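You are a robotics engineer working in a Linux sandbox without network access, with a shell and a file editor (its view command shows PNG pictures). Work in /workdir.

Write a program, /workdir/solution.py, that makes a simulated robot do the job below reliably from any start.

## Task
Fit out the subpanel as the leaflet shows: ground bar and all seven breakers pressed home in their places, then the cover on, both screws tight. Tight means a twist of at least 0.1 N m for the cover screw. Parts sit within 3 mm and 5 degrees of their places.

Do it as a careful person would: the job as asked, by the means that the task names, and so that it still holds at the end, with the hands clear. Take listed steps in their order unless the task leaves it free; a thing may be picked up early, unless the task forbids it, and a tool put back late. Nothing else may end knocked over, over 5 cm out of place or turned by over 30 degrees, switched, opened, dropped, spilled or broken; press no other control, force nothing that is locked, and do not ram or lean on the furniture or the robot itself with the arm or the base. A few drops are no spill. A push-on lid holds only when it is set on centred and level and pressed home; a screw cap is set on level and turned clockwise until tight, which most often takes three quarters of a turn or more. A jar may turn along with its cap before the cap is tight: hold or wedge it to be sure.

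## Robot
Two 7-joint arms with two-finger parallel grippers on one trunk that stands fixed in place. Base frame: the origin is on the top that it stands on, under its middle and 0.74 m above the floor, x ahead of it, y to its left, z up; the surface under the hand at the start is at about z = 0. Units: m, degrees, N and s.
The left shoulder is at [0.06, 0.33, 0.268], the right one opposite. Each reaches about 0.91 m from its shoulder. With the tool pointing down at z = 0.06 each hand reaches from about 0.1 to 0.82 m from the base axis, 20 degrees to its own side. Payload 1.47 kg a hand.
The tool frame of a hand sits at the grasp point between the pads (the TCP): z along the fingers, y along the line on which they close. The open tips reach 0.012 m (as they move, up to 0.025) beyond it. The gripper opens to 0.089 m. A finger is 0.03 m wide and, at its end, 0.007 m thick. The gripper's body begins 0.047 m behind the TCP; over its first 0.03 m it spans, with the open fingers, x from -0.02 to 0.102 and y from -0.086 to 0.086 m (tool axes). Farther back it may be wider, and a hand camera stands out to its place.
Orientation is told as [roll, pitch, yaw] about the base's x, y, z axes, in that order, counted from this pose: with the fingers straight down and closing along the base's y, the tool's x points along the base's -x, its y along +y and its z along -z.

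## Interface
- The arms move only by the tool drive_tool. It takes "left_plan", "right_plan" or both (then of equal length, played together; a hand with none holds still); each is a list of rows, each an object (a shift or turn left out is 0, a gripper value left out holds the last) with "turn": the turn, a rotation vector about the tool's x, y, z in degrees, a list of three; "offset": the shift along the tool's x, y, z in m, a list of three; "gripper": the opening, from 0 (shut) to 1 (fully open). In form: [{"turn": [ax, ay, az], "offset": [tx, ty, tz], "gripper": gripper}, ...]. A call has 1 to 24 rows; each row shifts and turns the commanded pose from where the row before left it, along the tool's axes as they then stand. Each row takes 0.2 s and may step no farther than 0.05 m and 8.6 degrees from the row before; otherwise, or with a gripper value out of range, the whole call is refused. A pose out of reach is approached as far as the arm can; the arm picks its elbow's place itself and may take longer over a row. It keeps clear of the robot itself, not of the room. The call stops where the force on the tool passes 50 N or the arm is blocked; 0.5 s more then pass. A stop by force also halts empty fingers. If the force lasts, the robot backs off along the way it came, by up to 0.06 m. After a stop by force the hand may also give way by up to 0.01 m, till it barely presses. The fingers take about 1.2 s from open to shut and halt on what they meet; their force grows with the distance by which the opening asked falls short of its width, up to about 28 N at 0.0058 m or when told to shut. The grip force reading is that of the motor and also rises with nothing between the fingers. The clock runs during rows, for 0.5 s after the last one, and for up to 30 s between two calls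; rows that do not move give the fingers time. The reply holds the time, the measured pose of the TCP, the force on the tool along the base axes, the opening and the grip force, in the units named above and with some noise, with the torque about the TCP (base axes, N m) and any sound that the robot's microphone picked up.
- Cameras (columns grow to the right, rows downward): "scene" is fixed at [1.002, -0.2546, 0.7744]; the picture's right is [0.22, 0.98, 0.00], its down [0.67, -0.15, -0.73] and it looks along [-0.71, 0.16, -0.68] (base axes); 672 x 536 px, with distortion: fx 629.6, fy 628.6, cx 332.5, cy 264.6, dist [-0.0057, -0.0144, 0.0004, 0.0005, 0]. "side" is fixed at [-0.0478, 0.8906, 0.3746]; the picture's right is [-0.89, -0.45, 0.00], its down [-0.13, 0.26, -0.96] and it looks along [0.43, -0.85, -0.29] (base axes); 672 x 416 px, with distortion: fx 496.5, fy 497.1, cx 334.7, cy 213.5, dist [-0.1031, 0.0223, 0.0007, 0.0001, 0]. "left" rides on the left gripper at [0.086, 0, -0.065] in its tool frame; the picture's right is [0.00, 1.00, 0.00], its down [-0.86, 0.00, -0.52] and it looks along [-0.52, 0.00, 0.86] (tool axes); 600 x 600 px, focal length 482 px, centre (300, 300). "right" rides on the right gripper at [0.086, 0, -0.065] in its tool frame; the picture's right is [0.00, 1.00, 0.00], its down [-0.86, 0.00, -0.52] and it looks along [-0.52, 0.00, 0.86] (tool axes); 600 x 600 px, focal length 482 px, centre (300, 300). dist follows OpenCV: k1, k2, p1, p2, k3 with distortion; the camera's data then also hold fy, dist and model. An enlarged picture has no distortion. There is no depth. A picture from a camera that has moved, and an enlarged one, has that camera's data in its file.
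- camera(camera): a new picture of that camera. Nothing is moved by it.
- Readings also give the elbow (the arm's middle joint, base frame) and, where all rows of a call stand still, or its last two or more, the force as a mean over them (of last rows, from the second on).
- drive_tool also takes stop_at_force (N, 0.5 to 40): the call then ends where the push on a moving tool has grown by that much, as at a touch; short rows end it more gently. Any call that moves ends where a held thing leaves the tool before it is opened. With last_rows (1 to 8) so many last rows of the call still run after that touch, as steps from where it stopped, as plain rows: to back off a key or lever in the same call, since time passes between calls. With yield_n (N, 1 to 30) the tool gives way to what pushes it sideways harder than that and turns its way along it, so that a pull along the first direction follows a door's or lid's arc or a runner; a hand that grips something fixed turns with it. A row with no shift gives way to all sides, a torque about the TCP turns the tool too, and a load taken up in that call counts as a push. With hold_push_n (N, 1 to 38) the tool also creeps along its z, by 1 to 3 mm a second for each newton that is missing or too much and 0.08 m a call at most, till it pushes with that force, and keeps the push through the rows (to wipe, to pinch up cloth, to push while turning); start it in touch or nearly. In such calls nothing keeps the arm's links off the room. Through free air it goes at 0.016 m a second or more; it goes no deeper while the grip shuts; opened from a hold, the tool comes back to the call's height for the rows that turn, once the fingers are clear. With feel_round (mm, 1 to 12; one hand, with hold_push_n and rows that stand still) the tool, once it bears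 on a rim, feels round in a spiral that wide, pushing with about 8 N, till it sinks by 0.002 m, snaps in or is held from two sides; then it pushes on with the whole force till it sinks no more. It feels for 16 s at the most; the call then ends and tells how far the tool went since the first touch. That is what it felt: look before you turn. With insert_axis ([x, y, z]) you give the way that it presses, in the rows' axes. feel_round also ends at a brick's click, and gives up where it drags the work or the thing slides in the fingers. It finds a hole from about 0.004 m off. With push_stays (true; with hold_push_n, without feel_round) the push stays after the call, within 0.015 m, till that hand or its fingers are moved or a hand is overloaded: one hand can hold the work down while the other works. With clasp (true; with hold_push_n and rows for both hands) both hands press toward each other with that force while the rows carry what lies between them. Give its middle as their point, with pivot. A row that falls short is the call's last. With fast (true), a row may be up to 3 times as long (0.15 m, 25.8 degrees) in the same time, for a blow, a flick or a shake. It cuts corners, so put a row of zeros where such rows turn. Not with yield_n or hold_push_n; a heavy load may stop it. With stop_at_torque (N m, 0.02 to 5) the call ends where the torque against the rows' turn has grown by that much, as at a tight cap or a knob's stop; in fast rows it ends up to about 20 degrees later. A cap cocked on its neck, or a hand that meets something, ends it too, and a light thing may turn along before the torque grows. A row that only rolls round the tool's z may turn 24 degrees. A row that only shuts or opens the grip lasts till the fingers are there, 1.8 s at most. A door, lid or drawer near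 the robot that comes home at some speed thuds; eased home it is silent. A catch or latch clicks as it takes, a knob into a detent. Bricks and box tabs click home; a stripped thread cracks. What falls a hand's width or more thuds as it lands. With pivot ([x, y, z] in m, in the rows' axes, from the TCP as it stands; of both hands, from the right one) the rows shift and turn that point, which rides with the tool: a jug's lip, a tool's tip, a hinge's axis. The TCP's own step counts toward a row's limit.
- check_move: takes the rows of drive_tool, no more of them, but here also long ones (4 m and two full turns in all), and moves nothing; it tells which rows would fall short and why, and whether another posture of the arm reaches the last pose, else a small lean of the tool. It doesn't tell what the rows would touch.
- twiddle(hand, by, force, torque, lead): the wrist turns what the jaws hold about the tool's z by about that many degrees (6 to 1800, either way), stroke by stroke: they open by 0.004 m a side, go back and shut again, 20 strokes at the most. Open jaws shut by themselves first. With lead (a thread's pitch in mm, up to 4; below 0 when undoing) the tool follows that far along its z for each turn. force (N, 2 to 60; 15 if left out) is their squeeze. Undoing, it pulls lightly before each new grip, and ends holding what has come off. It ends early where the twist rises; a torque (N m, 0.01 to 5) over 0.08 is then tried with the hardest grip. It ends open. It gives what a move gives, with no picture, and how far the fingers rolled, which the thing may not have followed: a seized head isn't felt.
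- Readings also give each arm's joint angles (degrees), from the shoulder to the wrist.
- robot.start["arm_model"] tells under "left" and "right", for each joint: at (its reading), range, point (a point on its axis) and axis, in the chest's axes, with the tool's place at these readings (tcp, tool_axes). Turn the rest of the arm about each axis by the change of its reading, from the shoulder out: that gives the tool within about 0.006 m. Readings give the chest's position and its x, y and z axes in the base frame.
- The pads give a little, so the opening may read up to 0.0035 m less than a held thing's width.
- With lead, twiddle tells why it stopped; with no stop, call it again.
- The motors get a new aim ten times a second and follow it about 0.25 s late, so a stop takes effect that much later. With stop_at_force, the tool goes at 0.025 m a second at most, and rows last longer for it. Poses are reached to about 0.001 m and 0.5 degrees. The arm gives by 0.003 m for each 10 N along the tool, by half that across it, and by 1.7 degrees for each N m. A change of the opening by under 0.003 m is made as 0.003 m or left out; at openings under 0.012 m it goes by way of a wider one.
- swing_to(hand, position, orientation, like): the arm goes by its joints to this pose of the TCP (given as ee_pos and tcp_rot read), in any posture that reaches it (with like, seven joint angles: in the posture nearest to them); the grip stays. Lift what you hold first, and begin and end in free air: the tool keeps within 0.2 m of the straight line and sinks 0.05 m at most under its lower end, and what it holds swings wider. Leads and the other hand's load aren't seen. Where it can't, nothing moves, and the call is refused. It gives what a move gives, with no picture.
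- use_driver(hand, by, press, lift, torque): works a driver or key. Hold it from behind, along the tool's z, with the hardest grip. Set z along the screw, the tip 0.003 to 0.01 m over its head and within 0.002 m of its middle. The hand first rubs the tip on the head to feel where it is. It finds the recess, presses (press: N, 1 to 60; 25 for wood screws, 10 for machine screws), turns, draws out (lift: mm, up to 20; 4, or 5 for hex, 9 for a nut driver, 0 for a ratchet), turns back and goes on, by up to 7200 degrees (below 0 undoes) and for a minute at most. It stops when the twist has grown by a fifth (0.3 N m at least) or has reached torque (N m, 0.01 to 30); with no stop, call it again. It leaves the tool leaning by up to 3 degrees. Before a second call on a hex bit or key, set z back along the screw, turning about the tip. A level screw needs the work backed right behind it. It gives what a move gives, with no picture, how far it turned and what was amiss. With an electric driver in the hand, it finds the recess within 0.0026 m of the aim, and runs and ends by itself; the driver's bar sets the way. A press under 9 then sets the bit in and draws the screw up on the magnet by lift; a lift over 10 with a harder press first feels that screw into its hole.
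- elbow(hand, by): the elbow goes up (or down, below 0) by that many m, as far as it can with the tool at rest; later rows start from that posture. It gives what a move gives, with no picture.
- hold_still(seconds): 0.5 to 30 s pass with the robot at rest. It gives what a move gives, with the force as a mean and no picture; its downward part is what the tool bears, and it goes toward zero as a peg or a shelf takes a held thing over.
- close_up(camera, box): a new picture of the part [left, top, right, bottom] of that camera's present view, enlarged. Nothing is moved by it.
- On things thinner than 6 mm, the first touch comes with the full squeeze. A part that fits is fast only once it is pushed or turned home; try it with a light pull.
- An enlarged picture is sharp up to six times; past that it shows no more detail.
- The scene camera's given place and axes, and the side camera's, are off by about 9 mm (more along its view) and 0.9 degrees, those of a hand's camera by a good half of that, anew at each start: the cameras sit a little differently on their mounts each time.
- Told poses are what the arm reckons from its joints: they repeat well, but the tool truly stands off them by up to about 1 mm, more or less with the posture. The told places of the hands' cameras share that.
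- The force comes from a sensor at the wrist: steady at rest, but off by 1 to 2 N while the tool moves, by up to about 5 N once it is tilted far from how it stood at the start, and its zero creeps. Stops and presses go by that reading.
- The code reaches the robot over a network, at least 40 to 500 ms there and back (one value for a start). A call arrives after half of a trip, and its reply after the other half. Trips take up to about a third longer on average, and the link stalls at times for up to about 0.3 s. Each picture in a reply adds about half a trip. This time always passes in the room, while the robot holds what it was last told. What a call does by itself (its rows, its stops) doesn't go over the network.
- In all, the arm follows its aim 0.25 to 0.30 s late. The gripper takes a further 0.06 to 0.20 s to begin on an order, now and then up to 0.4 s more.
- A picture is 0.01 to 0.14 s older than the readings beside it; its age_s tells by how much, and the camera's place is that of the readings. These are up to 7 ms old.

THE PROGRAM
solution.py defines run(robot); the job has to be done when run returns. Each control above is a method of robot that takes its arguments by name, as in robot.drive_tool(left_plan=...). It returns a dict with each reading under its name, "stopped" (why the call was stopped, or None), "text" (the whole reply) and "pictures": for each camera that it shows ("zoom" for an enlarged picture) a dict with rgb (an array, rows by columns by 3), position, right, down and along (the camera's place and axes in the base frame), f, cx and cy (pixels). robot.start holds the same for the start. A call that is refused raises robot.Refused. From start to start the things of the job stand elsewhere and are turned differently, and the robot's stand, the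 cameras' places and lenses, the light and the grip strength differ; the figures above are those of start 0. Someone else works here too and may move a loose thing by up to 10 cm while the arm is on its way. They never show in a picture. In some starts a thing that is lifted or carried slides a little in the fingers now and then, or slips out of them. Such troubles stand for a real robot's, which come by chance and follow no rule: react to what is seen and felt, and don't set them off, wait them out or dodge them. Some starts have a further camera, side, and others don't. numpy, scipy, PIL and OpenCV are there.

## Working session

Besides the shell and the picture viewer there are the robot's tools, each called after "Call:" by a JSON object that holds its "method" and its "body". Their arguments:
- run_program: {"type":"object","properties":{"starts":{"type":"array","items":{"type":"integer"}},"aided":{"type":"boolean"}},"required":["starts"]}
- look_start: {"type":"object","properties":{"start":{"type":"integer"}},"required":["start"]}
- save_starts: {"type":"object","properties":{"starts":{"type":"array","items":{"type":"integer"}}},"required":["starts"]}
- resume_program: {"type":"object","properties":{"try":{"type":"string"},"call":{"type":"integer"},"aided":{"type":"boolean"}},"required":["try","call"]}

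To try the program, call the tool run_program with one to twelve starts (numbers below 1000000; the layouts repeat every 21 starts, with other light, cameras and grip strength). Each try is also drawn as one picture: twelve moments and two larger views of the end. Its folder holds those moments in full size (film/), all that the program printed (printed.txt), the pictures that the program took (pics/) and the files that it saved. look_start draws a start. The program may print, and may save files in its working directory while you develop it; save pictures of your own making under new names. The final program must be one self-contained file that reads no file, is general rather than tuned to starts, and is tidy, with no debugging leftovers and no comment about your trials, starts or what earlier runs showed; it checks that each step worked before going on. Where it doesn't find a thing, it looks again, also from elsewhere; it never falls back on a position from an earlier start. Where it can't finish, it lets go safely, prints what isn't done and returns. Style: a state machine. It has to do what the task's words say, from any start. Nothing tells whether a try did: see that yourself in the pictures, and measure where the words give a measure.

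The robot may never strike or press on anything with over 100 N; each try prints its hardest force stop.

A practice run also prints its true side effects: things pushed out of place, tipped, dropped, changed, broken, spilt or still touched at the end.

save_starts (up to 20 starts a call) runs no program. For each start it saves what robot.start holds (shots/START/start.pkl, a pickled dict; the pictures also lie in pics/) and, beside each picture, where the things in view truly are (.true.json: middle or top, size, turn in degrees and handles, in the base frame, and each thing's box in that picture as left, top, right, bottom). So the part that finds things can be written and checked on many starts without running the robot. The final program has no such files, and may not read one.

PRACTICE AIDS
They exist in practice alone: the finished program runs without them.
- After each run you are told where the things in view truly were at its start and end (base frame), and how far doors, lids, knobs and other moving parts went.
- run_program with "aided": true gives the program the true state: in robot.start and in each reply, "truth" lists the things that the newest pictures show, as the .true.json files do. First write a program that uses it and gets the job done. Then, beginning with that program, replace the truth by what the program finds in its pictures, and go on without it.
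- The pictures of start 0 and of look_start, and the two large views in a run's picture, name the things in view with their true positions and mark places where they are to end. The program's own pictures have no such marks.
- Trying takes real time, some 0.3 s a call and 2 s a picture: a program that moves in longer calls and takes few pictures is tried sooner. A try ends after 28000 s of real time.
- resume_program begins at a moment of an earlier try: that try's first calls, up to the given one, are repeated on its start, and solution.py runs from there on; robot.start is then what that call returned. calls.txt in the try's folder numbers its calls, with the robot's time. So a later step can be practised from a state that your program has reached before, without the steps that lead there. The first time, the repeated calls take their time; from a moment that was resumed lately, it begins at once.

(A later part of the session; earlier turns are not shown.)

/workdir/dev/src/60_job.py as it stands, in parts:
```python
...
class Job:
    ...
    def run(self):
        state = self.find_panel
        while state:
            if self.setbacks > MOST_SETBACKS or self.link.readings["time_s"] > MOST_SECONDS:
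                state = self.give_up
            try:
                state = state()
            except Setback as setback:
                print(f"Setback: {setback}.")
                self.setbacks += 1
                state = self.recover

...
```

Call:
{"method": "run_program", "body": {"starts": [108,109,112,113,114,116,120,121]}}

```text
start 108: the program ran to its end; ended at 2794 s after 1222 calls; force stops 1, the hardest at 50 N; side effects: none; picture: runs/044_start108/film.png
truly, at the start (base frame, m): steel cover middle [0.304, -0.36, 0.011], turned 173.0 degrees; red double breaker middle [0.467, 0.086, 0.027], turned 51.0 degrees; yellow breaker middle [0.238, 0.171, 0.013], turned 6.0 degrees; yellow breaker middle [0.465, 0.163, 0.013], turned -168.0 degrees; blue breaker middle [0.116, 0.006, 0.013], turned 98.0 degrees; green breaker middle [0.483, -0.019, 0.013], turned -90.0 degrees; yellow breaker middle [0.225, 0.302, 0.013], turned -178.0 degrees; blue breaker middle [0.333, 0.343, 0.013], turned -38.0 degrees; ground bar middle [0.503, 0.28, 0.006], turned 115.0 degrees; cover screw middle [0.021, 0.077, 0.004], turned 174.0 degrees; cover screw middle [0.39, 0.209, 0.004], turned 33.0 degrees; subpanel leaflet middle [0.624, -0.06, 0.133], turned -90.0 degrees; subpanel screwdriver middle [0.215, -0.102, 0.015], turned -96.0 degrees; screw block middle [0.208, 0.068, 0.007], turned -90.0 degrees
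truly, at the end (base frame, m): steel cover middle [0.344, -0.058, 0.069], turned -90.0 degrees; red double breaker middle [0.345, 0.024, 0.047], turned -90.0 degrees; yellow breaker middle [0.345, -0.046, 0.047], turned -90.0 degrees; yellow breaker middle [0.345, -0.018, 0.047], turned -90.0 degrees; blue breaker middle [0.345, -0.158, 0.047], turned -90.0 degrees; green breaker middle [0.345, -0.102, 0.047], turned -90.0 degrees; yellow breaker middle [0.345, -0.13, 0.047], turned -90.0 degrees; blue breaker middle [0.345, -0.074, 0.047], turned -90.0 degrees; ground bar middle [0.283, -0.06, 0.038], turned 90.0 degrees; cover screw middle [0.414, -0.184, 0.052], turned -60.0 degrees; cover screw middle [0.276, 0.065, 0.052], turned 65.0 degrees; blue handwheel middle [0.31, -0.537, 0.01], turned -90.0 degrees; red handwheel middle [0.24, -0.537, 0.01], turned -90.0 degrees; red handwheel middle [0.38, -0.537, 0.01], turned -90.0 degrees; bonnet nut middle [0.31, -0.607, 0.008], turned -90.0 degrees; bonnet nut middle [0.24, -0.607, 0.008], turned -90.0 degrees
The subpanel is fitted out.

start 109: the program ran to its end; ended at 1123 s after 661 calls; force stops 0; side effects: none; picture: runs/044_start109/film.png
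truly, at the start (base frame, m): steel cover middle [0.319, 0.102, 0.011], turned -5.0 degrees; red double breaker middle [0.24, 0.816, 0.027], turned -3.0 degrees; yellow breaker middle [0.073, 0.653, 0.013], turned 24.0 degrees; yellow breaker middle [0.357, 0.824, 0.013], turned -28.0 degrees; blue breaker middle [0.109, 0.82, 0.013], turned -48.0 degrees; green breaker middle [0.479, 0.477, 0.013], turned 45.0 degrees; yellow breaker middle [0.231, 0.7, 0.013], turned 39.0 degrees; blue breaker middle [0.342, 0.657, 0.035], turned 100.0 degrees; ground bar middle [0.527, 0.742, 0.006], turned 61.0 degrees; cover screw middle [0.417, 0.723, 0.004], turned 139.0 degrees; cover screw middle [0.474, 0.602, 0.004], turned 1.0 degrees; red handwheel middle [0.38, -0.037, 0.01], turned -90.0 degrees; blue handwheel middle [0.45, -0.037, 0.01], turned -90.0 degrees; blue handwheel middle [0.31, -0.037, 0.01], turned -90.0 degrees; bonnet nut middle [0.38, -0.107, 0.008], turned -90.0 degrees; bonnet nut middle [0.45, -0.107, 0.008], turned -90.0 degrees
truly, at the end (base frame, m): steel cover middle [0.346, 0.44, 0.069], turned -90.0 degrees; red double breaker middle [0.345, 0.524, 0.047], turned -90.0 degrees; yellow breaker middle [0.345, 0.37, 0.047], turned -90.0 degrees; yellow breaker middle [0.345, 0.454, 0.047], turned -90.0 degrees; blue breaker middle [0.345, 0.342, 0.047], turned -90.0 degrees; green breaker middle [0.345, 0.398, 0.047], turned -90.0 degrees; yellow breaker middle [0.345, 0.482, 0.047], turned -90.0 degrees; blue breaker middle [0.345, 0.426, 0.047], turned -90.0 degrees; ground bar middle [0.283, 0.44, 0.038], turned 90.0 degrees; cover screw middle [0.276, 0.565, 0.058], turned -84.0 degrees; cover screw middle [0.413, 0.316, 0.058],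 turned 160.0 degrees; water manifold middle [0.331, -0.44, 0.039], turned -90.0 degrees; subpanel screwdriver middle [0.134, 0.358, 0.013], turned -67.0 degrees; red handwheel middle [0.24, -0.037, 0.01], turned -90.0 degrees; gauge block middle [0.315, -0.79, 0.008], turned -90.0 degrees; manifold leaflet middle [0.614, -0.44, 0.133], turned -90.0 degrees
CRASH

start 112: the program ran to its end; ended at 1707 s after 1014 calls; force stops 0; side effects: none; picture: runs/044_start112/film.png
truly, at the start (base frame, m): steel cover middle [0.331, -0.347, 0.011], turned 5.0 degrees; red double breaker middle [0.102, 0.122, 0.027], turned 176.0 degrees; yellow breaker middle [0.438, 0.111, 0.013], turned -1.0 degrees; yellow breaker middle [0.608, 0.297, 0.013], turned -11.0 degrees; blue breaker middle [0.164, 0.242, 0.013], turned -24.0 degrees; green breaker middle [0.099, -0.072, 0.013], turned 9.0 degrees; yellow breaker middle [0.245, 0.349, 0.013], turned 16.0 degrees; blue breaker middle [0.32, 0.186, 0.013], turned -177.0 degrees; ground bar middle [0.376, 0.345, 0.006], turned -143.0 degrees; cover screw middle [0.522, 0.2, 0.004], turned -93.0 degrees; cover screw middle [0.12, 0.016, 0.004], turned -168.0 degrees; subpanel leaflet middle [0.62, -0.067, 0.133], turned -90.0 degrees; subpanel screwdriver middle [0.218, -0.115, 0.015], turned -94.0 degrees; screw block middle [0.208, 0.068, 0.007], turned -90.0 degrees
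truly, at the end (base frame, m): steel cover middle [0.345, -0.061, 0.069], turned -90.0 degrees; red double breaker middle [0.345, 0.024, 0.047], turned -90.0 degrees; yellow breaker middle [0.345, -0.018, 0.047], turned -90.0 degrees; yellow breaker middle [0.345, -0.046, 0.047], turned -90.0 degrees; blue breaker middle [0.345, -0.158, 0.047], turned -90.0 degrees; green breaker middle [0.345, -0.102, 0.047], turned -90.0 degrees; yellow breaker middle [0.345, -0.13, 0.047], turned -90.0 degrees; blue breaker middle [0.345, -0.074, 0.047], turned -90.0 degrees; cover screw middle [0.277, 0.064, 0.052], turned 121.0 degrees; cover screw middle [0.413, -0.184, 0.052], turned 172.0 degrees; blue handwheel middle [0.31, -0.537, 0.01], turned -90.0 degrees; red handwheel middle [0.24, -0.537, 0.01], turned -90.0 degrees; red handwheel middle [0.38, -0.537, 0.01], turned -90.0 degrees; bonnet nut middle [0.31, -0.607, 0.008], turned -90.0 degrees; bonnet nut middle [0.24, -0.607, 0.008], turned -90.0 degrees; valve cartridge middle [0.315, -0.682, 0.028], turned -90.0 degrees
The subpanel is fitted out.

start 113: the program ran to its end; ended at 2001 s after 1225 calls; force stops 0; side effects: none; picture: runs/044_start113/film.png
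truly, at the start (base frame, m): steel cover middle [0.324, 0.008, 0.011], turned -180.0 degrees; red double breaker middle [0.376, 0.705, 0.027], turned -103.0 degrees; yellow breaker middle [0.282, 0.569, 0.013], turned 175.0 degrees; yellow breaker middle [0.491, 0.715, 0.013], turned -174.0 degrees; blue breaker middle [0.261, 0.76, 0.013], turned -130.0 degrees; green breaker middle [0.068, 0.498, 0.013], turned 55.0 degrees; yellow breaker middle [0.442, 0.591, 0.013], turned -1.0 degrees; blue breaker middle [0.235, 0.664, 0.013], turned 3.0 degrees; ground bar middle [0.452, 0.434, 0.006], turned 79.0 degrees; cover screw middle [0.13, 0.625, 0.004], turned -97.0 degrees; cover screw middle [0.398, 0.524, 0.004], turned 123.0 degrees; subpanel leaflet middle [0.585, 0.267, 0.133], turned -89.0 degrees; red handwheel middle [0.38, -0.137, 0.01], turned -90.0 degrees; blue handwheel middle [0.45, -0.137, 0.01], turned -90.0 degrees; blue handwheel middle [0.31, -0.137, 0.01], turned -90.0 degrees; red handwheel middle [0.24, -0.137, 0.01], turned -90.0 degrees
truly, at the end (base frame, m): steel cover middle [0.346, 0.34, 0.069], turned -90.0 degrees; red double breaker middle [0.345, 0.424, 0.047], turned -90.0 degrees; yellow breaker middle [0.345, 0.354, 0.047], turned -90.0 degrees; yellow breaker middle [0.345, 0.27, 0.047], turned -90.0 degrees; blue breaker middle [0.345, 0.242, 0.047], turned -90.0 degrees; green breaker middle [0.345, 0.298, 0.047], turned -90.0 degrees; yellow breaker middle [0.345, 0.382, 0.047], turned -90.0 degrees; blue breaker middle [0.345, 0.326, 0.047], turned -90.0 degrees; ground bar middle [0.283, 0.34, 0.038], turned 90.0 degrees; cover screw middle [0.413, 0.216, 0.052], turned 104.0 degrees; cover screw middle [0.276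, 0.465, 0.052], turned -169.0 degrees; water manifold middle [0.331, -0.54, 0.039], turned -90.0 degrees; screw block middle [0.208, 0.468, 0.007], turned -90.0 degrees; manifold leaflet middle [0.614, -0.54, 0.133], turned -90.0 degrees; valve cartridge middle [0.315, -0.282, 0.028], turned -90.0 degrees; valve cartridge middle [0.255, -0.282, 0.028], turned -90.0 degrees
The subpanel is fitted out.

start 114: the program ran to its end; ended at 2221 s after 1192 calls; force stops 0; side effects: none; picture: runs/044_start114/film.png
truly, at the start (base frame, m): steel cover middle [0.213, 0.016, 0.011], turned -170.0 degrees; red double breaker middle [0.416, 0.694, 0.027], turned 58.0 degrees; yellow breaker middle [0.142, 0.579, 0.013], turned 127.0 degrees; yellow breaker middle [0.473, 0.539, 0.013], turned 91.0 degrees; blue breaker middle [0.117, 0.446, 0.013], turned -48.0 degrees; green breaker middle [0.291, 0.674, 0.013], turned -80.0 degrees; yellow breaker middle [0.146, 0.694, 0.013], turned 170.0 degrees; blue breaker middle [0.347, 0.533, 0.013], turned -1.0 degrees; ground bar middle [0.219, 0.772, 0.006], turned 171.0 degrees; cover screw middle [0.138, 0.207, 0.004], turned 135.0 degrees; cover screw middle [0.455, 0.446, 0.004], turned 1.0 degrees; red handwheel middle [0.38, -0.137, 0.01], turned -90.0 degrees; blue handwheel middle [0.45, -0.137, 0.01], turned -90.0 degrees; blue handwheel middle [0.31, -0.137, 0.01], turned -90.0 degrees; subpanel leaflet middle [0.603, 0.256, 0.133], turned -89.0 degrees; red handwheel middle [0.24, -0.137, 0.01], turned -90.0 degrees
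truly, at the end (base frame, m): steel cover middle [0.345, 0.34, 0.069], turned -90.0 degrees; red double breaker middle [0.345, 0.424, 0.047], turned -90.0 degrees; yellow breaker middle [0.345, 0.27, 0.047], turned -90.0 degrees; yellow breaker middle [0.345, 0.382, 0.047], turned -90.0 degrees; blue breaker middle [0.345, 0.242, 0.047], turned -90.0 degrees; green breaker middle [0.345, 0.298, 0.047], turned -90.0 degrees; yellow breaker middle [0.345, 0.354, 0.047], turned -90.0 degrees; blue breaker middle [0.345, 0.326, 0.047], turned -89.0 degrees; ground bar middle [0.283, 0.34, 0.038], turned -90.0 degrees; cover screw middle [0.277, 0.464, 0.052], turned -144.0 degrees; cover screw middle [0.413, 0.215, 0.052], turned -67.0 degrees; subpanel screwdriver middle [0.246, 0.304, 0.012], turned -90.0 degrees; screw block middle [0.208, 0.468, 0.007], turned -90.0 degrees; water manifold middle [0.331, -0.54, 0.039], turned -90.0 degrees; subpanel leaflet middle [0.603, 0.256, 0.133], turned -89.0 degrees; manifold leaflet middle [0.614, -0.54, 0.133], turned -90.0 degrees
dev stop

start 116: the program ran to its end; ended at 2008 s after 964 calls; force stops 0; side effects: none; picture: runs/044_start116/film.png
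truly, at the start (base frame, m): steel cover middle [0.283, -0.366, 0.011], turned 176.0 degrees; red double breaker middle [0.448, 0.312, 0.027], turned -65.0 degrees; yellow breaker middle [0.032, 0.148, 0.013], turned -82.0 degrees; yellow breaker middle [0.204, 0.269, 0.013], turned -89.0 degrees; blue breaker middle [0.128, -0.065, 0.013], turned 145.0 degrees; green breaker middle [0.235, 0.376, 0.013], turned 137.0 degrees; yellow breaker middle [0.644, 0.282, 0.013], turned 96.0 degrees; blue breaker middle [0.367, 0.154, 0.013], turned 50.0 degrees; ground bar middle [0.532, 0.199, 0.006], turned 9.0 degrees; cover screw middle [0.477, 0.04, 0.004], turned -94.0 degrees; cover screw middle [0.128, 0.165, 0.004], turned 0.0 degrees; subpanel leaflet middle [0.62, -0.06, 0.133], turned -89.0 degrees; subpanel screwdriver middle [0.223, -0.119, 0.015], turned -89.0 degrees; screw block middle [0.208, 0.068, 0.007], turned -90.0 degrees
truly, at the end (base frame, m): steel cover middle [0.345, -0.06, 0.069], turned -90.0 degrees; red double breaker middle [0.345, 0.024, 0.047], turned -90.0 degrees; yellow breaker middle [0.345, -0.13, 0.047], turned -90.0 degrees; yellow breaker middle [0.345, -0.046, 0.047], turned -90.0 degrees; blue breaker middle [0.345, -0.158, 0.047], turned -90.0 degrees; green breaker middle [0.345, -0.102, 0.047], turned -90.0 degrees; yellow breaker middle [0.345, -0.018, 0.047], turned -90.0 degrees; blue breaker middle [0.345, -0.074, 0.047], turned -90.0 degrees; ground bar middle [0.283, -0.06, 0.038], turned 90.0 degrees; cover screw middle [0.276, 0.065, 0.052], turned 75.0 degrees; cover screw middle [0.414, -0.184, 0.052], turned -34.0 degrees; blue handwheel middle [0.31, -0.537, 0.01], turned -90.0 degrees; red handwheel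 middle [0.24, -0.537, 0.01], turned -90.0 degrees; red handwheel middle [0.38, -0.537, 0.01], turned -90.0 degrees; bonnet nut middle [0.31, -0.607, 0.008], turned -90.0 degrees; bonnet nut middle [0.24, -0.607, 0.008], turned -90.0 degrees
The subpanel is fitted out.

start 120: the program ran to its end; ended at 2164 s after 1155 calls; force stops 0; side effects: none; picture: runs/044_start120/film.png
truly, at the start (base frame, m): steel cover middle [0.272, 0.132, 0.011], turned -10.0 degrees; red double breaker middle [0.644, 0.8, 0.027], turned 168.0 degrees; yellow breaker middle [0.384, 0.843, 0.013], turned 8.0 degrees; yellow breaker middle [0.214, 0.668, 0.013], turned 151.0 degrees; blue breaker middle [0.129, 0.808, 0.013], turned 98.0 degrees; green breaker middle [0.326, 0.665, 0.013], turned 105.0 degrees; yellow breaker middle [0.243, 0.804, 0.013], turned 77.0 degrees; blue breaker middle [0.113, 0.459, 0.013], turned 104.0 degrees; ground bar middle [0.432, 0.692, 0.006], turned -84.0 degrees; cover screw middle [0.322, 0.782, 0.004], turned 41.0 degrees; blue handwheel middle [0.45, -0.037, 0.01], turned -90.0 degrees; red handwheel middle [0.38, -0.037, 0.01], turned -90.0 degrees; blue handwheel middle [0.31, -0.037, 0.01], turned -90.0 degrees; bonnet nut middle [0.45, -0.107, 0.008], turned -90.0 degrees; bonnet nut middle [0.38, -0.107, 0.008], turned -90.0 degrees; bonnet nut middle [0.31, -0.107, 0.008], turned -90.0 degrees
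truly, at the end (base frame, m): steel cover middle [0.345, 0.44, 0.069], turned -90.0 degrees; red double breaker middle [0.345, 0.524, 0.047], turned -90.0 degrees; yellow breaker middle [0.345, 0.37, 0.047], turned -90.0 degrees; yellow breaker middle [0.345, 0.454, 0.047], turned -90.0 degrees; blue breaker middle [0.345, 0.426, 0.047], turned -90.0 degrees; green breaker middle [0.345, 0.398, 0.047], turned -90.0 degrees; yellow breaker middle [0.345, 0.482, 0.047], turned -90.0 degrees; blue breaker middle [0.345, 0.342, 0.047], turned -90.0 degrees; ground bar middle [0.283, 0.44, 0.038], turned -90.0 degrees; cover screw middle [0.413, 0.316, 0.052], turned -10.0 degrees; cover screw middle [0.276, 0.565, 0.052], turned 99.0 degrees; water manifold middle [0.331, -0.44, 0.039], turned -90.0 degrees; screw block middle [0.208, 0.568, 0.007], turned -90.0 degrees; subpanel screwdriver middle [0.222, 0.367, 0.015], turned -88.0 degrees; subpanel leaflet middle [0.587, 0.452, 0.133], turned -89.0 degrees; manifold leaflet middle [0.614, -0.44, 0.133], turned -90.0 degrees
The subpanel is fitted out.

start 121: the program ran to its end; ended at 2244 s after 1135 calls; force stops 0; side effects: none; picture: runs/044_start121/film.png
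truly, at the start (base frame, m): steel cover middle [0.368, -0.087, 0.011], turned 4.0 degrees; red double breaker middle [0.052, 0.439, 0.027], turned 71.0 degrees; yellow breaker middle [0.159, 0.53, 0.013], turned -19.0 degrees; yellow breaker middle [0.397, 0.512, 0.013], turned -156.0 degrees; blue breaker middle [0.283, 0.637, 0.013], turned -17.0 degrees; green breaker middle [0.294, 0.516, 0.013], turned -166.0 degrees; yellow breaker middle [0.07, 0.651, 0.013], turned -78.0 degrees; blue breaker middle [0.223, 0.41, 0.013], turned -29.0 degrees; ground bar middle [0.526, 0.622, 0.006], turned 149.0 degrees; cover screw middle [0.408, 0.33, 0.004], turned 175.0 degrees; cover screw middle [0.145, 0.238, 0.004], turned 159.0 degrees; subpanel leaflet middle [0.574, 0.24, 0.133], turned -90.0 degrees; subpanel screwdriver middle [0.159, 0.099, 0.015], turned -83.0 degrees; blue handwheel middle [0.4, -0.237, 0.01], turned -90.0 degrees; red handwheel middle [0.33, -0.237, 0.01], turned -90.0 degrees; blue handwheel middle [0.26, -0.237, 0.01], turned -90.0 degrees
truly, at the end (base frame, m): steel cover middle [0.295, 0.24, 0.069], turned -90.0 degrees; red double breaker middle [0.295, 0.324, 0.047], turned -90.0 degrees; yellow breaker middle [0.295, 0.17, 0.047], turned -90.0 degrees; yellow breaker middle [0.295, 0.254, 0.047], turned -90.0 degrees; blue breaker middle [0.295, 0.226, 0.047], turned -90.0 degrees; green breaker middle [0.295, 0.198, 0.047], turned -90.0 degrees; yellow breaker middle [0.295, 0.282, 0.047], turned -90.0 degrees; blue breaker middle [0.295, 0.142, 0.047], turned -90.0 degrees; ground bar middle [0.233, 0.24, 0.038], turned 90.0 degrees; cover screw middle [0.226, 0.365, 0.052], turned 125.0 degrees; cover screw middle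 [0.363, 0.116, 0.052], turned 166.0 degrees; water manifold middle [0.281, -0.64, 0.039], turned -90.0 degrees; valve cartridge middle [0.325, -0.382, 0.028], turned -90.0 degrees; valve cartridge middle [0.265, -0.382, 0.028], turned -90.0 degrees; valve cartridge middle [0.385, -0.382, 0.028], turned -90.0 degrees; manifold leaflet middle [0.564, -0.64, 0.133], turned -90.0 degrees
The subpanel is fitted out.
```

```bash
cd /workdir; for n in 108 109 112 113 114 116 120 121; do echo; echo "== $n"; grep "^>>" runs/044_start$n/log.txt | sed 's/^>> //; s/Setback: //; s/^Done: \(.*\)\./[\1]/' | cut -c1-70 | sed 's/ breaker in slots\? / /' | uniq -c | sed 's/^ *1 //; s/^ *//' | tr '\n' ' '; done; echo; tail -30 runs/044_start109/log.txt | cut -c1-200
```

```text
== 108
[ground bar on its holder] [red 1 and 2] [yellow 3] [yellow 4] [blue 5] [green 6] the left hand has missed the yellow breaker and closed to 67 mm. [yellow 7] [blue 8] [cover on the box] [near screw in its hole] the left arm finds no free way. the right arm finds no free way. the right hand has missed the screw and closed to 0 mm. the left arm finds no free way. the right arm was stopped on its way: stopped in row 9 (right hand): t 2 the right arm finds no free way. the left hand has missed the screw and closed to 0 mm. [far screw in its hole] the screw is tight, but it does not seem to be down. [near screw tight] [far screw tight] [screwdriver back in its place] The subpanel is fitted out. 
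== 109
[ground bar on its holder] [red 1 and 2] [yellow 3] [yellow 4] [blue 5] [green 6] [yellow 7] [blue 8] [cover on the box] [near screw in its hole] [far screw in its hole] the left hand was stopped: stopped in row 3 (left hand): the held thin 
== 112
[ground bar on its holder] [red 1 and 2] [yellow 3] [yellow 4] the left arm was stopped on its way: stopped (left hand): the held thi the blue breaker does not lie as it did. [blue 5] [green 6] [yellow 7] [blue 8] [cover on the box] [near screw in its hole] [far screw in its hole] [near screw tight] [far screw tight] [screwdriver back in its place] The subpanel is fitted out. 
== 113
[ground bar on its holder] [red 1 and 2] [yellow 3] [yellow 4] [blue 5] [green 6] [yellow 7] [blue 8] [cover on the box] [near screw in its hole] the screw is not where it was seen. the screw does not go in. [far screw in its hole] the screw does not go down. [near screw tight] [far screw tight] [screwdriver back in its place] The subpanel is fitted out. 
== 114
[ground bar on its holder] [red 1 and 2] [yellow 3] [yellow 4] [blue 5] [green 6] the left arm was stopped on its way: stopped (left hand): the held thi [yellow 7] [blue 8] [cover on the box] [near screw in its hole] [far screw in its hole] 2 the left arm finds no free way. the left hand was stopped: it is out of reach. the right arm was stopped on its way: stopped (right hand): the held t [near screw tight] [far screw tight] the left arm was stopped on its way: stopped in row 11 (left hand): th 9 there is no way to pick up the screwdriver. 
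== 116
[ground bar on its holder] [red 1 and 2] [yellow 3] [yellow 4] [blue 5] [green 6] [yellow 7] [blue 8] [cover on the box] [near screw in its hole] [far screw in its hole] [near screw tight] [far screw tight] [screwdriver back in its place] The subpanel is fitted out. 
== 120
[ground bar on its holder] [red 1 and 2] [yellow 3] [yellow 4] [blue 5] [green 6] the yellow breaker does not lie as it did. [yellow 7] the pictures don't show the blue 8. [blue 8] [cover on the box] [near screw in its hole] 2 the screw is not where it was seen. [far screw in its hole] [near screw tight] [far screw tight] [screwdriver back in its place] The subpanel is fitted out. 
== 121
[ground bar on its holder] [red 1 and 2] [yellow 3] [yellow 4] [blue 5] [green 6] [yellow 7] [blue 8] [cover on the box] [near screw in its hole] the screw is not where it was seen. [far screw in its hole] [near screw tight] the screw does not go down. [far screw tight] [screwdriver back in its place] The subpanel is fitted out. 
search call 654 t 1111 cpu 150
   fit polish driver pic657 share 0.75 d[-0.8 -0.1 -1.2] a0.5
   polish driver pics[657, 659, 661] NONE [0.49, 0.73, 2.04] at [130.6 356.9  12.6] tilt 86
   fit polish driver pic657 share 0.76 d[-0.7 -0.2 -1.2] a0.5
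   polish driver pics[657, 659, 661] NONE [0.49, 0.73, 2.04] at [130.6 356.9  12.6] tilt 86
   fit polish driver pic657 share 0.75 d[-0.7 -0.1 -1.1] a0.5
   polish driver pics[657, 659, 661] NONE [0.49, 0.73, 2.04] at [130.5 356.8  12.5] tilt 87
Traceback (most recent call last):
  File "solution.py", line 3065, in run
    try: job.run()
         ~~~~~~~^^
  File "solution.py", line 2344, in run
    state = state()
  File "solution.py", line 3019, in g
    return f(self)
  File "solution.py", line 2490, in search
    found = [thing] if thing else search(kind, shots, place[:2] + [[-PATCH], [PATCH]],
                                  ~~~~~~^^^^^^^^^^^^^^^^^^^^^^^^^^^^^^^^^^^^^^^^^^^^^^
  File "solution.py", line 1021, in search
    poses = find_breakers(kind, shots, area, others)
  File "solution.py", line 1001, in find_breakers
    laid, seen = view.lay(shot, breaker_evidence(shot, colour)[..., 1], blockers)
                                ~~~~~~~~~~~~~~~~^^^^^^^^^^^^^^
  File "solution.py", line 945, in breaker_evidence
    cap = ramp(np.minimum(*tests[colour]), 0.1)
                           ~~~~~^^^^^^^^
KeyError: 'driver'
```

```bash
cd /workdir; awk '/Done: far screw in its hole/{f=1} f' runs/044_start109/log.txt | head -40 | cut -c1-260; sed -n 1,270p dev/src/43_hunt.py
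```

```text
>> Done: far screw in its hole.
choose call 630 t 1050 cpu 124
search call 630 t 1050 cpu 125
   fit polish driver pic632 share 0.84 d[0.1 0.5 0.5] a0.2
   polish driver pics[632, 634, 636] ok [0.72, 0.72, 2.71] at [170.4 347.   10.8] tilt 86
   fit find driver pic632 share 0.79 d[ 0.2  0.1 -0. ] a0.2
examine call 636 t 1063 cpu 133
   fit polish driver pic639 share 0.77 d[-0.1  0.1  0.1] a0.1
   polish driver pics[639, 643, 645] ok [0.62, 0.72, 3.0] at [171.  347.5  11.5] tilt 86
   fit find driver pic639 share 0.77 d[ 0.1 -0.1 -0. ] a0.1
pick call 646 t 1083 cpu 139
   fit pick driver pic649 share 0.79 d[-0.1 -0.4  0. ] a0.1
   line left left [-0.2  0.3 -0.2] a0.2
   line left left [-0.5 -0.9  0.7] a0.5
   line left left [-0.3  0.3 -0.4] a0.1
   feel left left [-0.3  0.3 -0.4] a0.1 F[0.7 0.6 0.5]
   close_on left driver 34.0/32.0 at [182.9 431.3  38.1] lean 30 G [-20.1   3.2 188.7] r[180.  58. 171.] F[1.2 0.5 0.6]
   [654] drive_tool left {} ['stopped in row 3 (left hand): the held thing left the tool; the commanded pose is now the measured one'] F [0.5, 0.4, 0.3] z 0.1185 o 0.0248
   line left left [ 0.3  0.4 -0.4] a0.1
>> Setback: the left hand was stopped: stopped in row 3 (left hand): the held thing left the tool; the commanded pose is now the measured one.
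recover call 654 t 1111 cpu 149
choose call 654 t 1111 cpu 149
search call 654 t 1111 cpu 150
   fit polish driver pic657 share 0.75 d[-0.8 -0.1 -1.2] a0.5
   polish driver pics[657, 659, 661] NONE [0.49, 0.73, 2.04] at [130.6 356.9  12.6] tilt 86
   fit polish driver pic657 share 0.76 d[-0.7 -0.2 -1.2] a0.5
   polish driver pics[657, 659, 661] NONE [0.49, 0.73, 2.04] at [130.6 356.9  12.6] tilt 86
   fit polish driver pic657 share 0.75 d[-0.7 -0.1 -1.1] a0.5
   polish driver pics[657, 659, 661] NONE [0.49, 0.73, 2.04] at [130.5 356.8  12.5] tilt 87
Traceback (most recent call last):
  File "solution.py", line 3065, in run
    try: job.run()
         ~~~~~~~^^
  File "solution.py", line 2344, in run
    state = state()
  File "solution.py", line 3019, in g
    return f(self)
  File "solution.py", line 2490, in search
    found = [thing] if thing else search(kind, shots, place[:2] + [[-PATCH], [PATCH]],
                                  ~~~~~~^^^^^^^^^^^^^^^^^^^^^^^^^^^^^^^^^^^^^^^^^^^^^^
# ------------------------------------------------------------------------------------------------
# Finding a thing that may lie in any way, from several sides
# ------------------------------------------------------------------------------------------------

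def box_skin(box, spacing, tone, weight=1.0):
    """Rows of [point, normal times area, tone] spread over the faces of a box."""
    size = box[1] - box[0]
    counts = np.ceil(size / (spacing * MM)).astype(int)
    rows = []
    for axis, side in itertools.product(range(3), (0, 1)):
        shares = [[side] if k == axis else (np.arange(count) + 0.5) / count for k, count in enumerate(counts)]
        points = box[0] + np.array(list(itertools.product(*shares))) * size
        facing = np.eye(3)[axis] * (2 * side - 1) * weight * size.prod() / size[axis] / len(points)
        rows.append(np.c_[points, np.tile(np.r_[facing, tone], (len(points), 1))])
    return np.vstack(rows)


def rod_skin(radius, low, high, rings, tone=0):
    """The same for an upright cylinder (mm)."""
    rows = []
    for angle, ring in itertools.product(np.arange(8) * np.pi / 4, np.arange(rings) + 0.5):
        outward = np.array((np.cos(angle + ring), np.sin(angle + ring), 0))
        area = np.pi * radius / 4 * (high - low) / rings
        rows.append(np.r_[radius * outward + (0, 0, low + ring / rings * (high - low)), area * MM * outward, tone / MM])
        rows += [np.r_[0.8 * radius * outward + (0, 0, z), 0, 0, way * np.pi * radius ** 2 / 8 * MM, tone / MM]
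                 for z, way in ((low, -1), (high, 1)) if ring < 1]
    return np.array(rows) * MM


def skin_of(kind):
    """Points on a thing's surface. Tone 0 is that of its most telling colour."""
    boxes = SHAPES[kind].boxes
    if kind in BREAKERS:
        return np.vstack([box_skin(boxes[0], 15, 1, 0.35), box_skin(boxes[1], 8, 0), box_skin(boxes[2], 10, 1)])
    if kind == "screw":
        return np.vstack([rod_skin(2.7, 0, 20, 8), rod_skin(5.4, 20, 23.8, 2)])
    if kind == "driver":
        return np.vstack([rod_skin(12, 105, 126, 4), rod_skin(14.5, 130, 188, 6, 1), rod_skin(15, 192, 204, 3)])
    if kind == "bar":
        return box_skin(boxes[0], 6, 0)
    return np.vstack([box_skin(box, 30, 0) for box in boxes[:-1]] + [box_skin(boxes[-1], 10, 1, 3)])


def tones_of(kind, shot, per_mm):
    """For each pixel and tone, from -1 to 1: does the picture show it?"""
    if kind in BREAKERS:
        return breaker_evidence(shot, kind)[..., ::-1]
    if kind == "driver":
        red, green, blue = np.moveaxis(shot.level, -1, 0)
        glow = red - green + (red - np.percentile(red[::4, ::4], 75)) / 4       # wood in shade is as warm, but darker
        orange = ramp(np.minimum(glow - 0.32, green - blue - 0.25), 0.1)
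        return np.dstack([orange, np.minimum(breaker_evidence(shot, "red")[..., 0], -orange)])
    dark_from, cool_from = (1.9, 0.14) if kind == "screw" else (1.2, 0.2)
    dark = ramp(shot.inky - np.percentile(shot.inky[::4, ::4], 25) - dark_from, 0.35)
    cool = ramp(shot.cool - np.percentile(shot.cool[::4, ::4], 15) - cool_from, 0.6 * cool_from)
    grey = np.minimum(cool, -dark)

    def standing_out(measure, within):
        return measure - np.maximum(blurred(measure, within * per_mm), -0.5) - 0.5

    if kind == "bar":           # in the panel's shade it is dark, yet lighter than what is round it
        lighter = ramp(blurred(shot.bright, 0.5 * per_mm) - blurred(shot.bright, 10 * per_mm) - 0.05, 0.1)
        grey = np.maximum(standing_out(grey, 14), np.minimum(lighter, cool))
    elif kind == "screw":       # its glints tell it from the grey cover, and from a speck of paint
        glints = blurred(np.abs(blurred(shot.bright, 0.3 * per_mm) - blurred(shot.bright, 1.2 * per_mm)), per_mm)
        grey = standing_out(np.minimum(grey, ramp(glints - 0.025, 0.015)), 5)
    return np.dstack([grey, dark])


def orange_spot(shots, area, blockers):
    """The place where these pictures show most of the screwdriver's colour; the middle of the area counts most."""
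    view = TopView(area, 0.02, 4 * MM)
    laid, seen = np.float32([view.lay(shot, tones_of("driver", shot, 1)[..., 0], blockers) for shot in shots]).swapaxes(0, 1)
    orange = (seen * (laid > 0.5)).sum(0) / np.maximum(seen.sum(0), 1)
    away = np.linalg.norm(view.points(*np.meshgrid(*map(np.arange, view.size)))[..., :2] - area.mean(0), axis=2)
    return view.points(*cv2.minMaxLoc(blurred(orange, 3) * np.exp(-(away / 0.35) ** 2))[3])


def directions(count):
    """Unit vectors spread evenly over the sphere."""
    z, angle = np.linspace(-1, 1, count + 2)[1:-1], np.arange(count) * np.pi * (3 - 5 ** 0.5)
    return np.c_[np.sqrt(1 - z ** 2) * np.cos(angle), np.sqrt(1 - z ** 2) * np.sin(angle), z]


SIGHTS = directions(400)


@functools.cache
def probes_of(kind):
    """A thing's skin, and for each of the SIGHTS the share of each of its points and the edge marks in view."""
    shape, skin = SHAPES[kind], skin_of(kind)
    own, areas, marks = Solids([(np.eye(4), shape.boxes)]), [], []
    for sight in SIGHTS:
        areas.append(np.maximum(skin[:, 3:6] @ sight, 0) * ~own.hide(skin[:, :3], sight))
        shown = shape.marks_from(shape.middle + 0.3 * sight)
        shown = shown[~own.hide(shown[:, :3], sight), :6]
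        marks.append(shown[np.linspace(0, len(shown) - 1, 90).astype(int)])
    areas = np.array(areas) / np.sum(areas, axis=1).mean()
    return np.float32(skin[areas.any(0)]), np.float32(areas[:, areas.any(0)]), np.float32(marks)


class Witness:
    """A picture, made ready to rate many poses of one kind of thing at once."""

    def __init__(self, kind, shot, place, *known):
        self.kind, self.shot, self.camera = kind, shot, shot.camera
        self.per_mm = shot.focal * MM / np.linalg.norm(place - self.camera[:3, 3])
        rays = shot.rays(np.dstack(np.meshgrid(*((np.arange(150) + 0.5) * size / 150 for size in shot.size))))
        depth = np.min([np.full((150, 150), 9), *(solids.first_hit(self.camera[:3, 3], rays) for solids in known)], axis=0)
        self.depth = cv2.resize(np.float32(depth), tuple(shot.size.tolist()), interpolation=cv2.INTER_NEAREST)
        self.tones = np.ascontiguousarray(tones_of(kind, shot, self.per_mm), np.float32)
        level = blurred(shot.level, max(0.3 * self.per_mm, 0.5))
        across, down = np.gradient(level, axis=1), np.gradient(level, axis=0)
        strength = (across ** 2 + down ** 2).sum(-1, keepdims=True) + 3 * (0.025 / max(self.per_mm / 2, 1)) ** 2
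        self.edges = np.dstack([(across ** 2 - down ** 2).sum(-1), 2 * (across * down).sum(-1)]) / strength
        self.focus(1.0)

    def focus(self, blur):
        """Blur the picture's measures by this many mm."""
        self.soft_tones = blurred(self.tones, 0.5 * blur * self.per_mm)
        edges = blurred(self.edges, 0.5 * blur * self.per_mm) * np.sqrt(max(blur, 1))
        self.soft_edges = np.dstack([edges, np.ones_like(edges[..., 0])]).astype(np.float32)

    def lookup(self, image, local):
        """The image at points given in the camera's frame; zero where something known hides them."""
        pixels = local[..., :2] / np.maximum(local[..., 2:], 0.01) * self.shot.focal + self.shot.centre
        seen = self.shot.inside(pixels) & (sample(self.depth, pixels) > local[..., 2] - 4 * MM)
        return sample(image, pixels) * seen[..., None]

    def rate(self, poses):
        """For each pose: how well the colours bear it out, how well the edges do, and how much of it is in view."""
        skin, areas, marks = probes_of(self.kind)
        T = np.float32(inverse(self.camera) @ poses)
        turned, moved = T[:, :3, :3].transpose(0, 2, 1), T[:, None, :3, 3]
        sight = ((-(turned @ T[:, :3, 3:])[..., 0] - SHAPES[self.kind].middle) @ SIGHTS.T).argmax(1)
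        tones = self.lookup(self.soft_tones, skin[:, :3] @ turned + moved)
        colours = np.where(skin[:, 6] == 0, tones[..., 0], tones[..., 1]) * areas[sight]
        points, along = marks[sight, :, :3] @ turned + moved, marks[sight, :, 3:] @ turned
        u, v = np.moveaxis(along[..., :2] * points[..., 2:] - points[..., :2] * along[..., 2:], -1, 0)
        edges = self.lookup(self.soft_edges, points)
        aligned = (edges[..., 0] * (v * v - u * u) - edges[..., 1] * 2 * u * v) / (u * u + v * v + 1e-4)
        return np.c_[colours.sum(1), aligned.mean(1), edges[..., 2].mean(1)]


def held_screw(shot, T):
    """The pose of a screw in the fingers. One picture doesn't tell its distance, so it is sought across the view."""
    middle = pose(shot.tool[:3, :3], apply(T, SHAPES["screw"].middle))
    witness = Witness("screw", shot, middle[:3, 3])
    witness.focus(0.4)
    across = np.cross((0, 1, 0), apply(inverse(middle), shot.camera[:3, 3]))
    across /= np.linalg.norm(across)
    slides, sides, tilts = np.mgrid[-7:7.1:0.2, -1:1.1:0.25, -12:13:4].reshape(3, -1)
    steps = np.tile(np.eye(4), (len(slides), 1, 1))
    steps[:, :3, :3] = Rotation.from_rotvec(np.outer(tilts, (0, 1, 0)), degrees=True).as_matrix()
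    steps[:, :3, 3] = (np.outer(slides, across) + np.outer(sides, (0, 1, 0))) * MM
    poses = middle @ steps @ inverse(middle) @ T
    scores = witness.rate(poses)[:, 1] - 0.004 * np.abs(slides) - 0.01 * np.abs(tilts)
    return poses[scores.argmax()] if scores.max() > 0.42 else T


def screw_height(shots, panels, seat):
    """How far a screw stands above its seat, or None if the hole is empty. Each picture has its own pose of the panel."""
    steps, total = np.mgrid[-1:1.1:0.25, -1:1.1:0.25, -0.5:11:0.5].reshape(3, -1).T, 0
    for shot, panel in zip(shots, panels):
        poses = np.tile(panel[0] @ seat, (len(steps), 1, 1))
        witness = Witness("screw", shot, poses[0, :3, 3] + (0, 0, 0.025), Solids([panel]), shot.robot)
        witness.focus(0.4)
        poses[:, :3, 3] += steps * MM
        total += witness.rate(poses)
    scores = total[:, 1] / np.maximum(total[:, 2], 0.3) - 0.03 * np.hypot(*steps[:, :2].T)
    return steps[scores.argmax(), 2] * MM if scores.max() > 0.38 else None


LEAST_RATING = {"screw": (0.33, 0.34), "bar": (0.15, 0.6), "cover": (0.0, 0.5)}        # of colours and of edges
FLAT = np.array((1, 1, 0, 0, 0, 1))     # the steps that leave a thing lying as it does


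class Hunt:
    """A random search of an area for the pose of a thing that several pictures bear out best."""

    def __init__(self, kind, shots, area, robot, things):
        self.kind, self.shape, self.dice = kind, SHAPES[kind], np.random.default_rng(0)
        self.skin, self.area, self.shots, self.others = probes_of(kind)[0], area, shots, robot + things
        self.witnesses = [Witness(kind, shot, np.r_[area.mean(0), 0.03], Solids(self.others), shot.robot) for shot in shots]
        self.ground = TopView(area + [[-self.shape.radius], [self.shape.radius]], 1.0, 1.5 * MM)
        above = self.ground.points(*np.meshgrid(*map(np.arange, self.ground.size)))
        self.heights = np.float32(np.maximum(1 - Solids(things).first_hit(above, np.broadcast_to((0, 0, -1), above.shape)), 0))

    def level_under(self, points):
        """The height of the bench, or of what is known to stand on it."""
        return sample(self.heights, (points[..., :2] - self.ground.origin[:2]) / self.ground.cell + 0.5)

    def rate(self, poses):
        points = self.skin[:, :3] @ poses[:, :3, :3].transpose(0, 2, 1) + poses[:, None, :3, 3]
        sunk = np.clip((self.level_under(points) - points[..., 2]) / (4 * MM) - 0.5, 0, 1).mean(1)
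        return np.mean([witness.rate(poses)[:, :2].sum(1) for witness in self.witnesses], axis=0) - 3 * sunk

    def telling_points(self, poses):
        """For each pose, the way from its origin to some point of the telling colour."""
        return np.einsum("nij,nj->ni", poses[:, :3, :3], self.dice.choice(self.skin[self.skin[:, 6] == 0, :3], len(poses)))

    def anyhow(self, count=20000):
        """Poses, turned at random, that have a point of the telling colour where most pictures show that."""
        places = self.dice.uniform(np.r_[self.area[0], 0], np.r_[self.area[1], 0.05], (400, 1000, 3))
        places[..., 2] *= min(self.shape.radius / 0.03, 2.0)
        places[..., 2] += self.level_under(places)
        votes = np.mean([witness.lookup(witness.tones, apply(inverse(witness.camera), places))[..., 0]
                         for witness in self.witnesses], axis=0)
        chance = np.exp(7 * votes.ravel().astype(float))
        angles = self.dice.uniform((0, np.cos(np.radians(self.shape.steepest)), 0), (2 * np.pi, 1, 2 * np.pi), (count, 3))
        angles[:, 1] = np.arccos(angles[:, 1])
        poses = np.tile(np.eye(4), (count, 1, 1))
        poses[:, :3, :3] = Rotation.from_euler("ZYZ", angles).as_matrix()
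        poses[:, :3, 3] = self.dice.choice(places.reshape(-1, 3), count, p=chance / chance.sum()) - self.telling_points(poses)
        return poses

    def climb(self, poses, free=1):
        """Let the poses take random steps uphill, ever fewer of them on ever sharper pictures. Gives the best."""
        size = min(self.shape.radius / 0.05, 1.5)
        for count, blur, rounds in ((600, 8, 12), (250, 4, 25), (80, 2, 50), (25, 1, 80)):
            for witness in self.witnesses:
                witness.focus(blur * size)
            scores = np.concatenate([self.rate(poses[k:k + 2000]) for k in range(0, len(poses), 2000)])
            best = np.argsort(-scores)[:count]
            poses, scores, count = poses[best], scores[best], len(best)
            for _ in range(rounds):
                steps = self.dice.normal(size=(count, 6)) * self.dice.uniform(0.1, 1, (count, 1)) ** 2 * free * blur * size * MM
                pivots, tried = self.telling_points(poses), poses.copy()
                spins = Rotation.from_rotvec(3 * steps[:, 3:] / self.shape.radius).as_matrix()
                tried[:, :3, :3] = spins @ poses[:, :3, :3]
                tried[:, :3, 3] += 1.5 * steps[:, :3] + pivots - np.einsum("nij,nj->ni", spins, pivots)
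                rated = self.rate(tried)
                better = rated > scores
                poses[better], scores[better] = tried[better], rated[better]
        return self.shape.plain(poses[scores.argmax()])

    def polish(self, T, free=1):
        """The best pose near this one, or None if the pictures don't bear that out."""
        T = self.climb(np.repeat(self.shape.lookalikes(T) if free is not FLAT else [T], 20, axis=0), free)
        if self.kind != "screw":
            sigma = spread(4, 4, 4, 5, 5, 5) * np.maximum(free, 0.01)
            T = fit(self.shape, T, self.shots, sigma, radii=WIDE if self.kind == "cover" else NEAR, others=self.others)[0]
        colours, edges, views = self.support(T)
        least = LEAST_RATING.get(self.kind, (0.48, 0.5))
        return T if colours > least[0] and edges > least[1] and views > 0.4 * min(len(self.shots), 3) else None

    def support(self, T):
        """How well colours and edges bear out this pose, and in how many pictures it is in view."""
        for witness in self.witnesses:
            witness.focus(min(self.shape.radius / 0.05, 1.0))
        poses = np.array([T @ shift(z=z) for z in (0, -0.02, 0.02)])
        (colours, edges, views), *beyond = sum(witness.rate(poses) for witness in self.witnesses)
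        if self.kind == "screw":        # a piece of a screwdriver's shaft would go on at one end
            colours -= max(beyond[0][0], beyond[1][0])
        return colours / max(views, 0.1), edges / max(views, 0.1), views

    def find(self):
        """The thing, or None. If it nearly rests on something level, it is taken to do so."""
        attempts = (self.polish(self.climb(self.anyhow())) for _ in range(3))
        T = next((T for T in attempts if T is not None), None)
        if T is None:
            return None
        thing = Thing(self.kind, T)
        rest = raised(self.shape.settled(T), float(self.level_under(apply(T, self.skin[None, :, :3])).max()))
        if np.abs(apply(rest, self.skin[:, :3]) - apply(T, self.skin[:, :3])).max() < (5 if self.kind == "driver" else 1.9) * MM:
            thing.T = rest if self.kind == "screw" else best_fit(self.shape, self.shape.lookalikes(rest), self.shots, self.others)[0]
        thing.settle(self.shots, self.others)
        return thing
```

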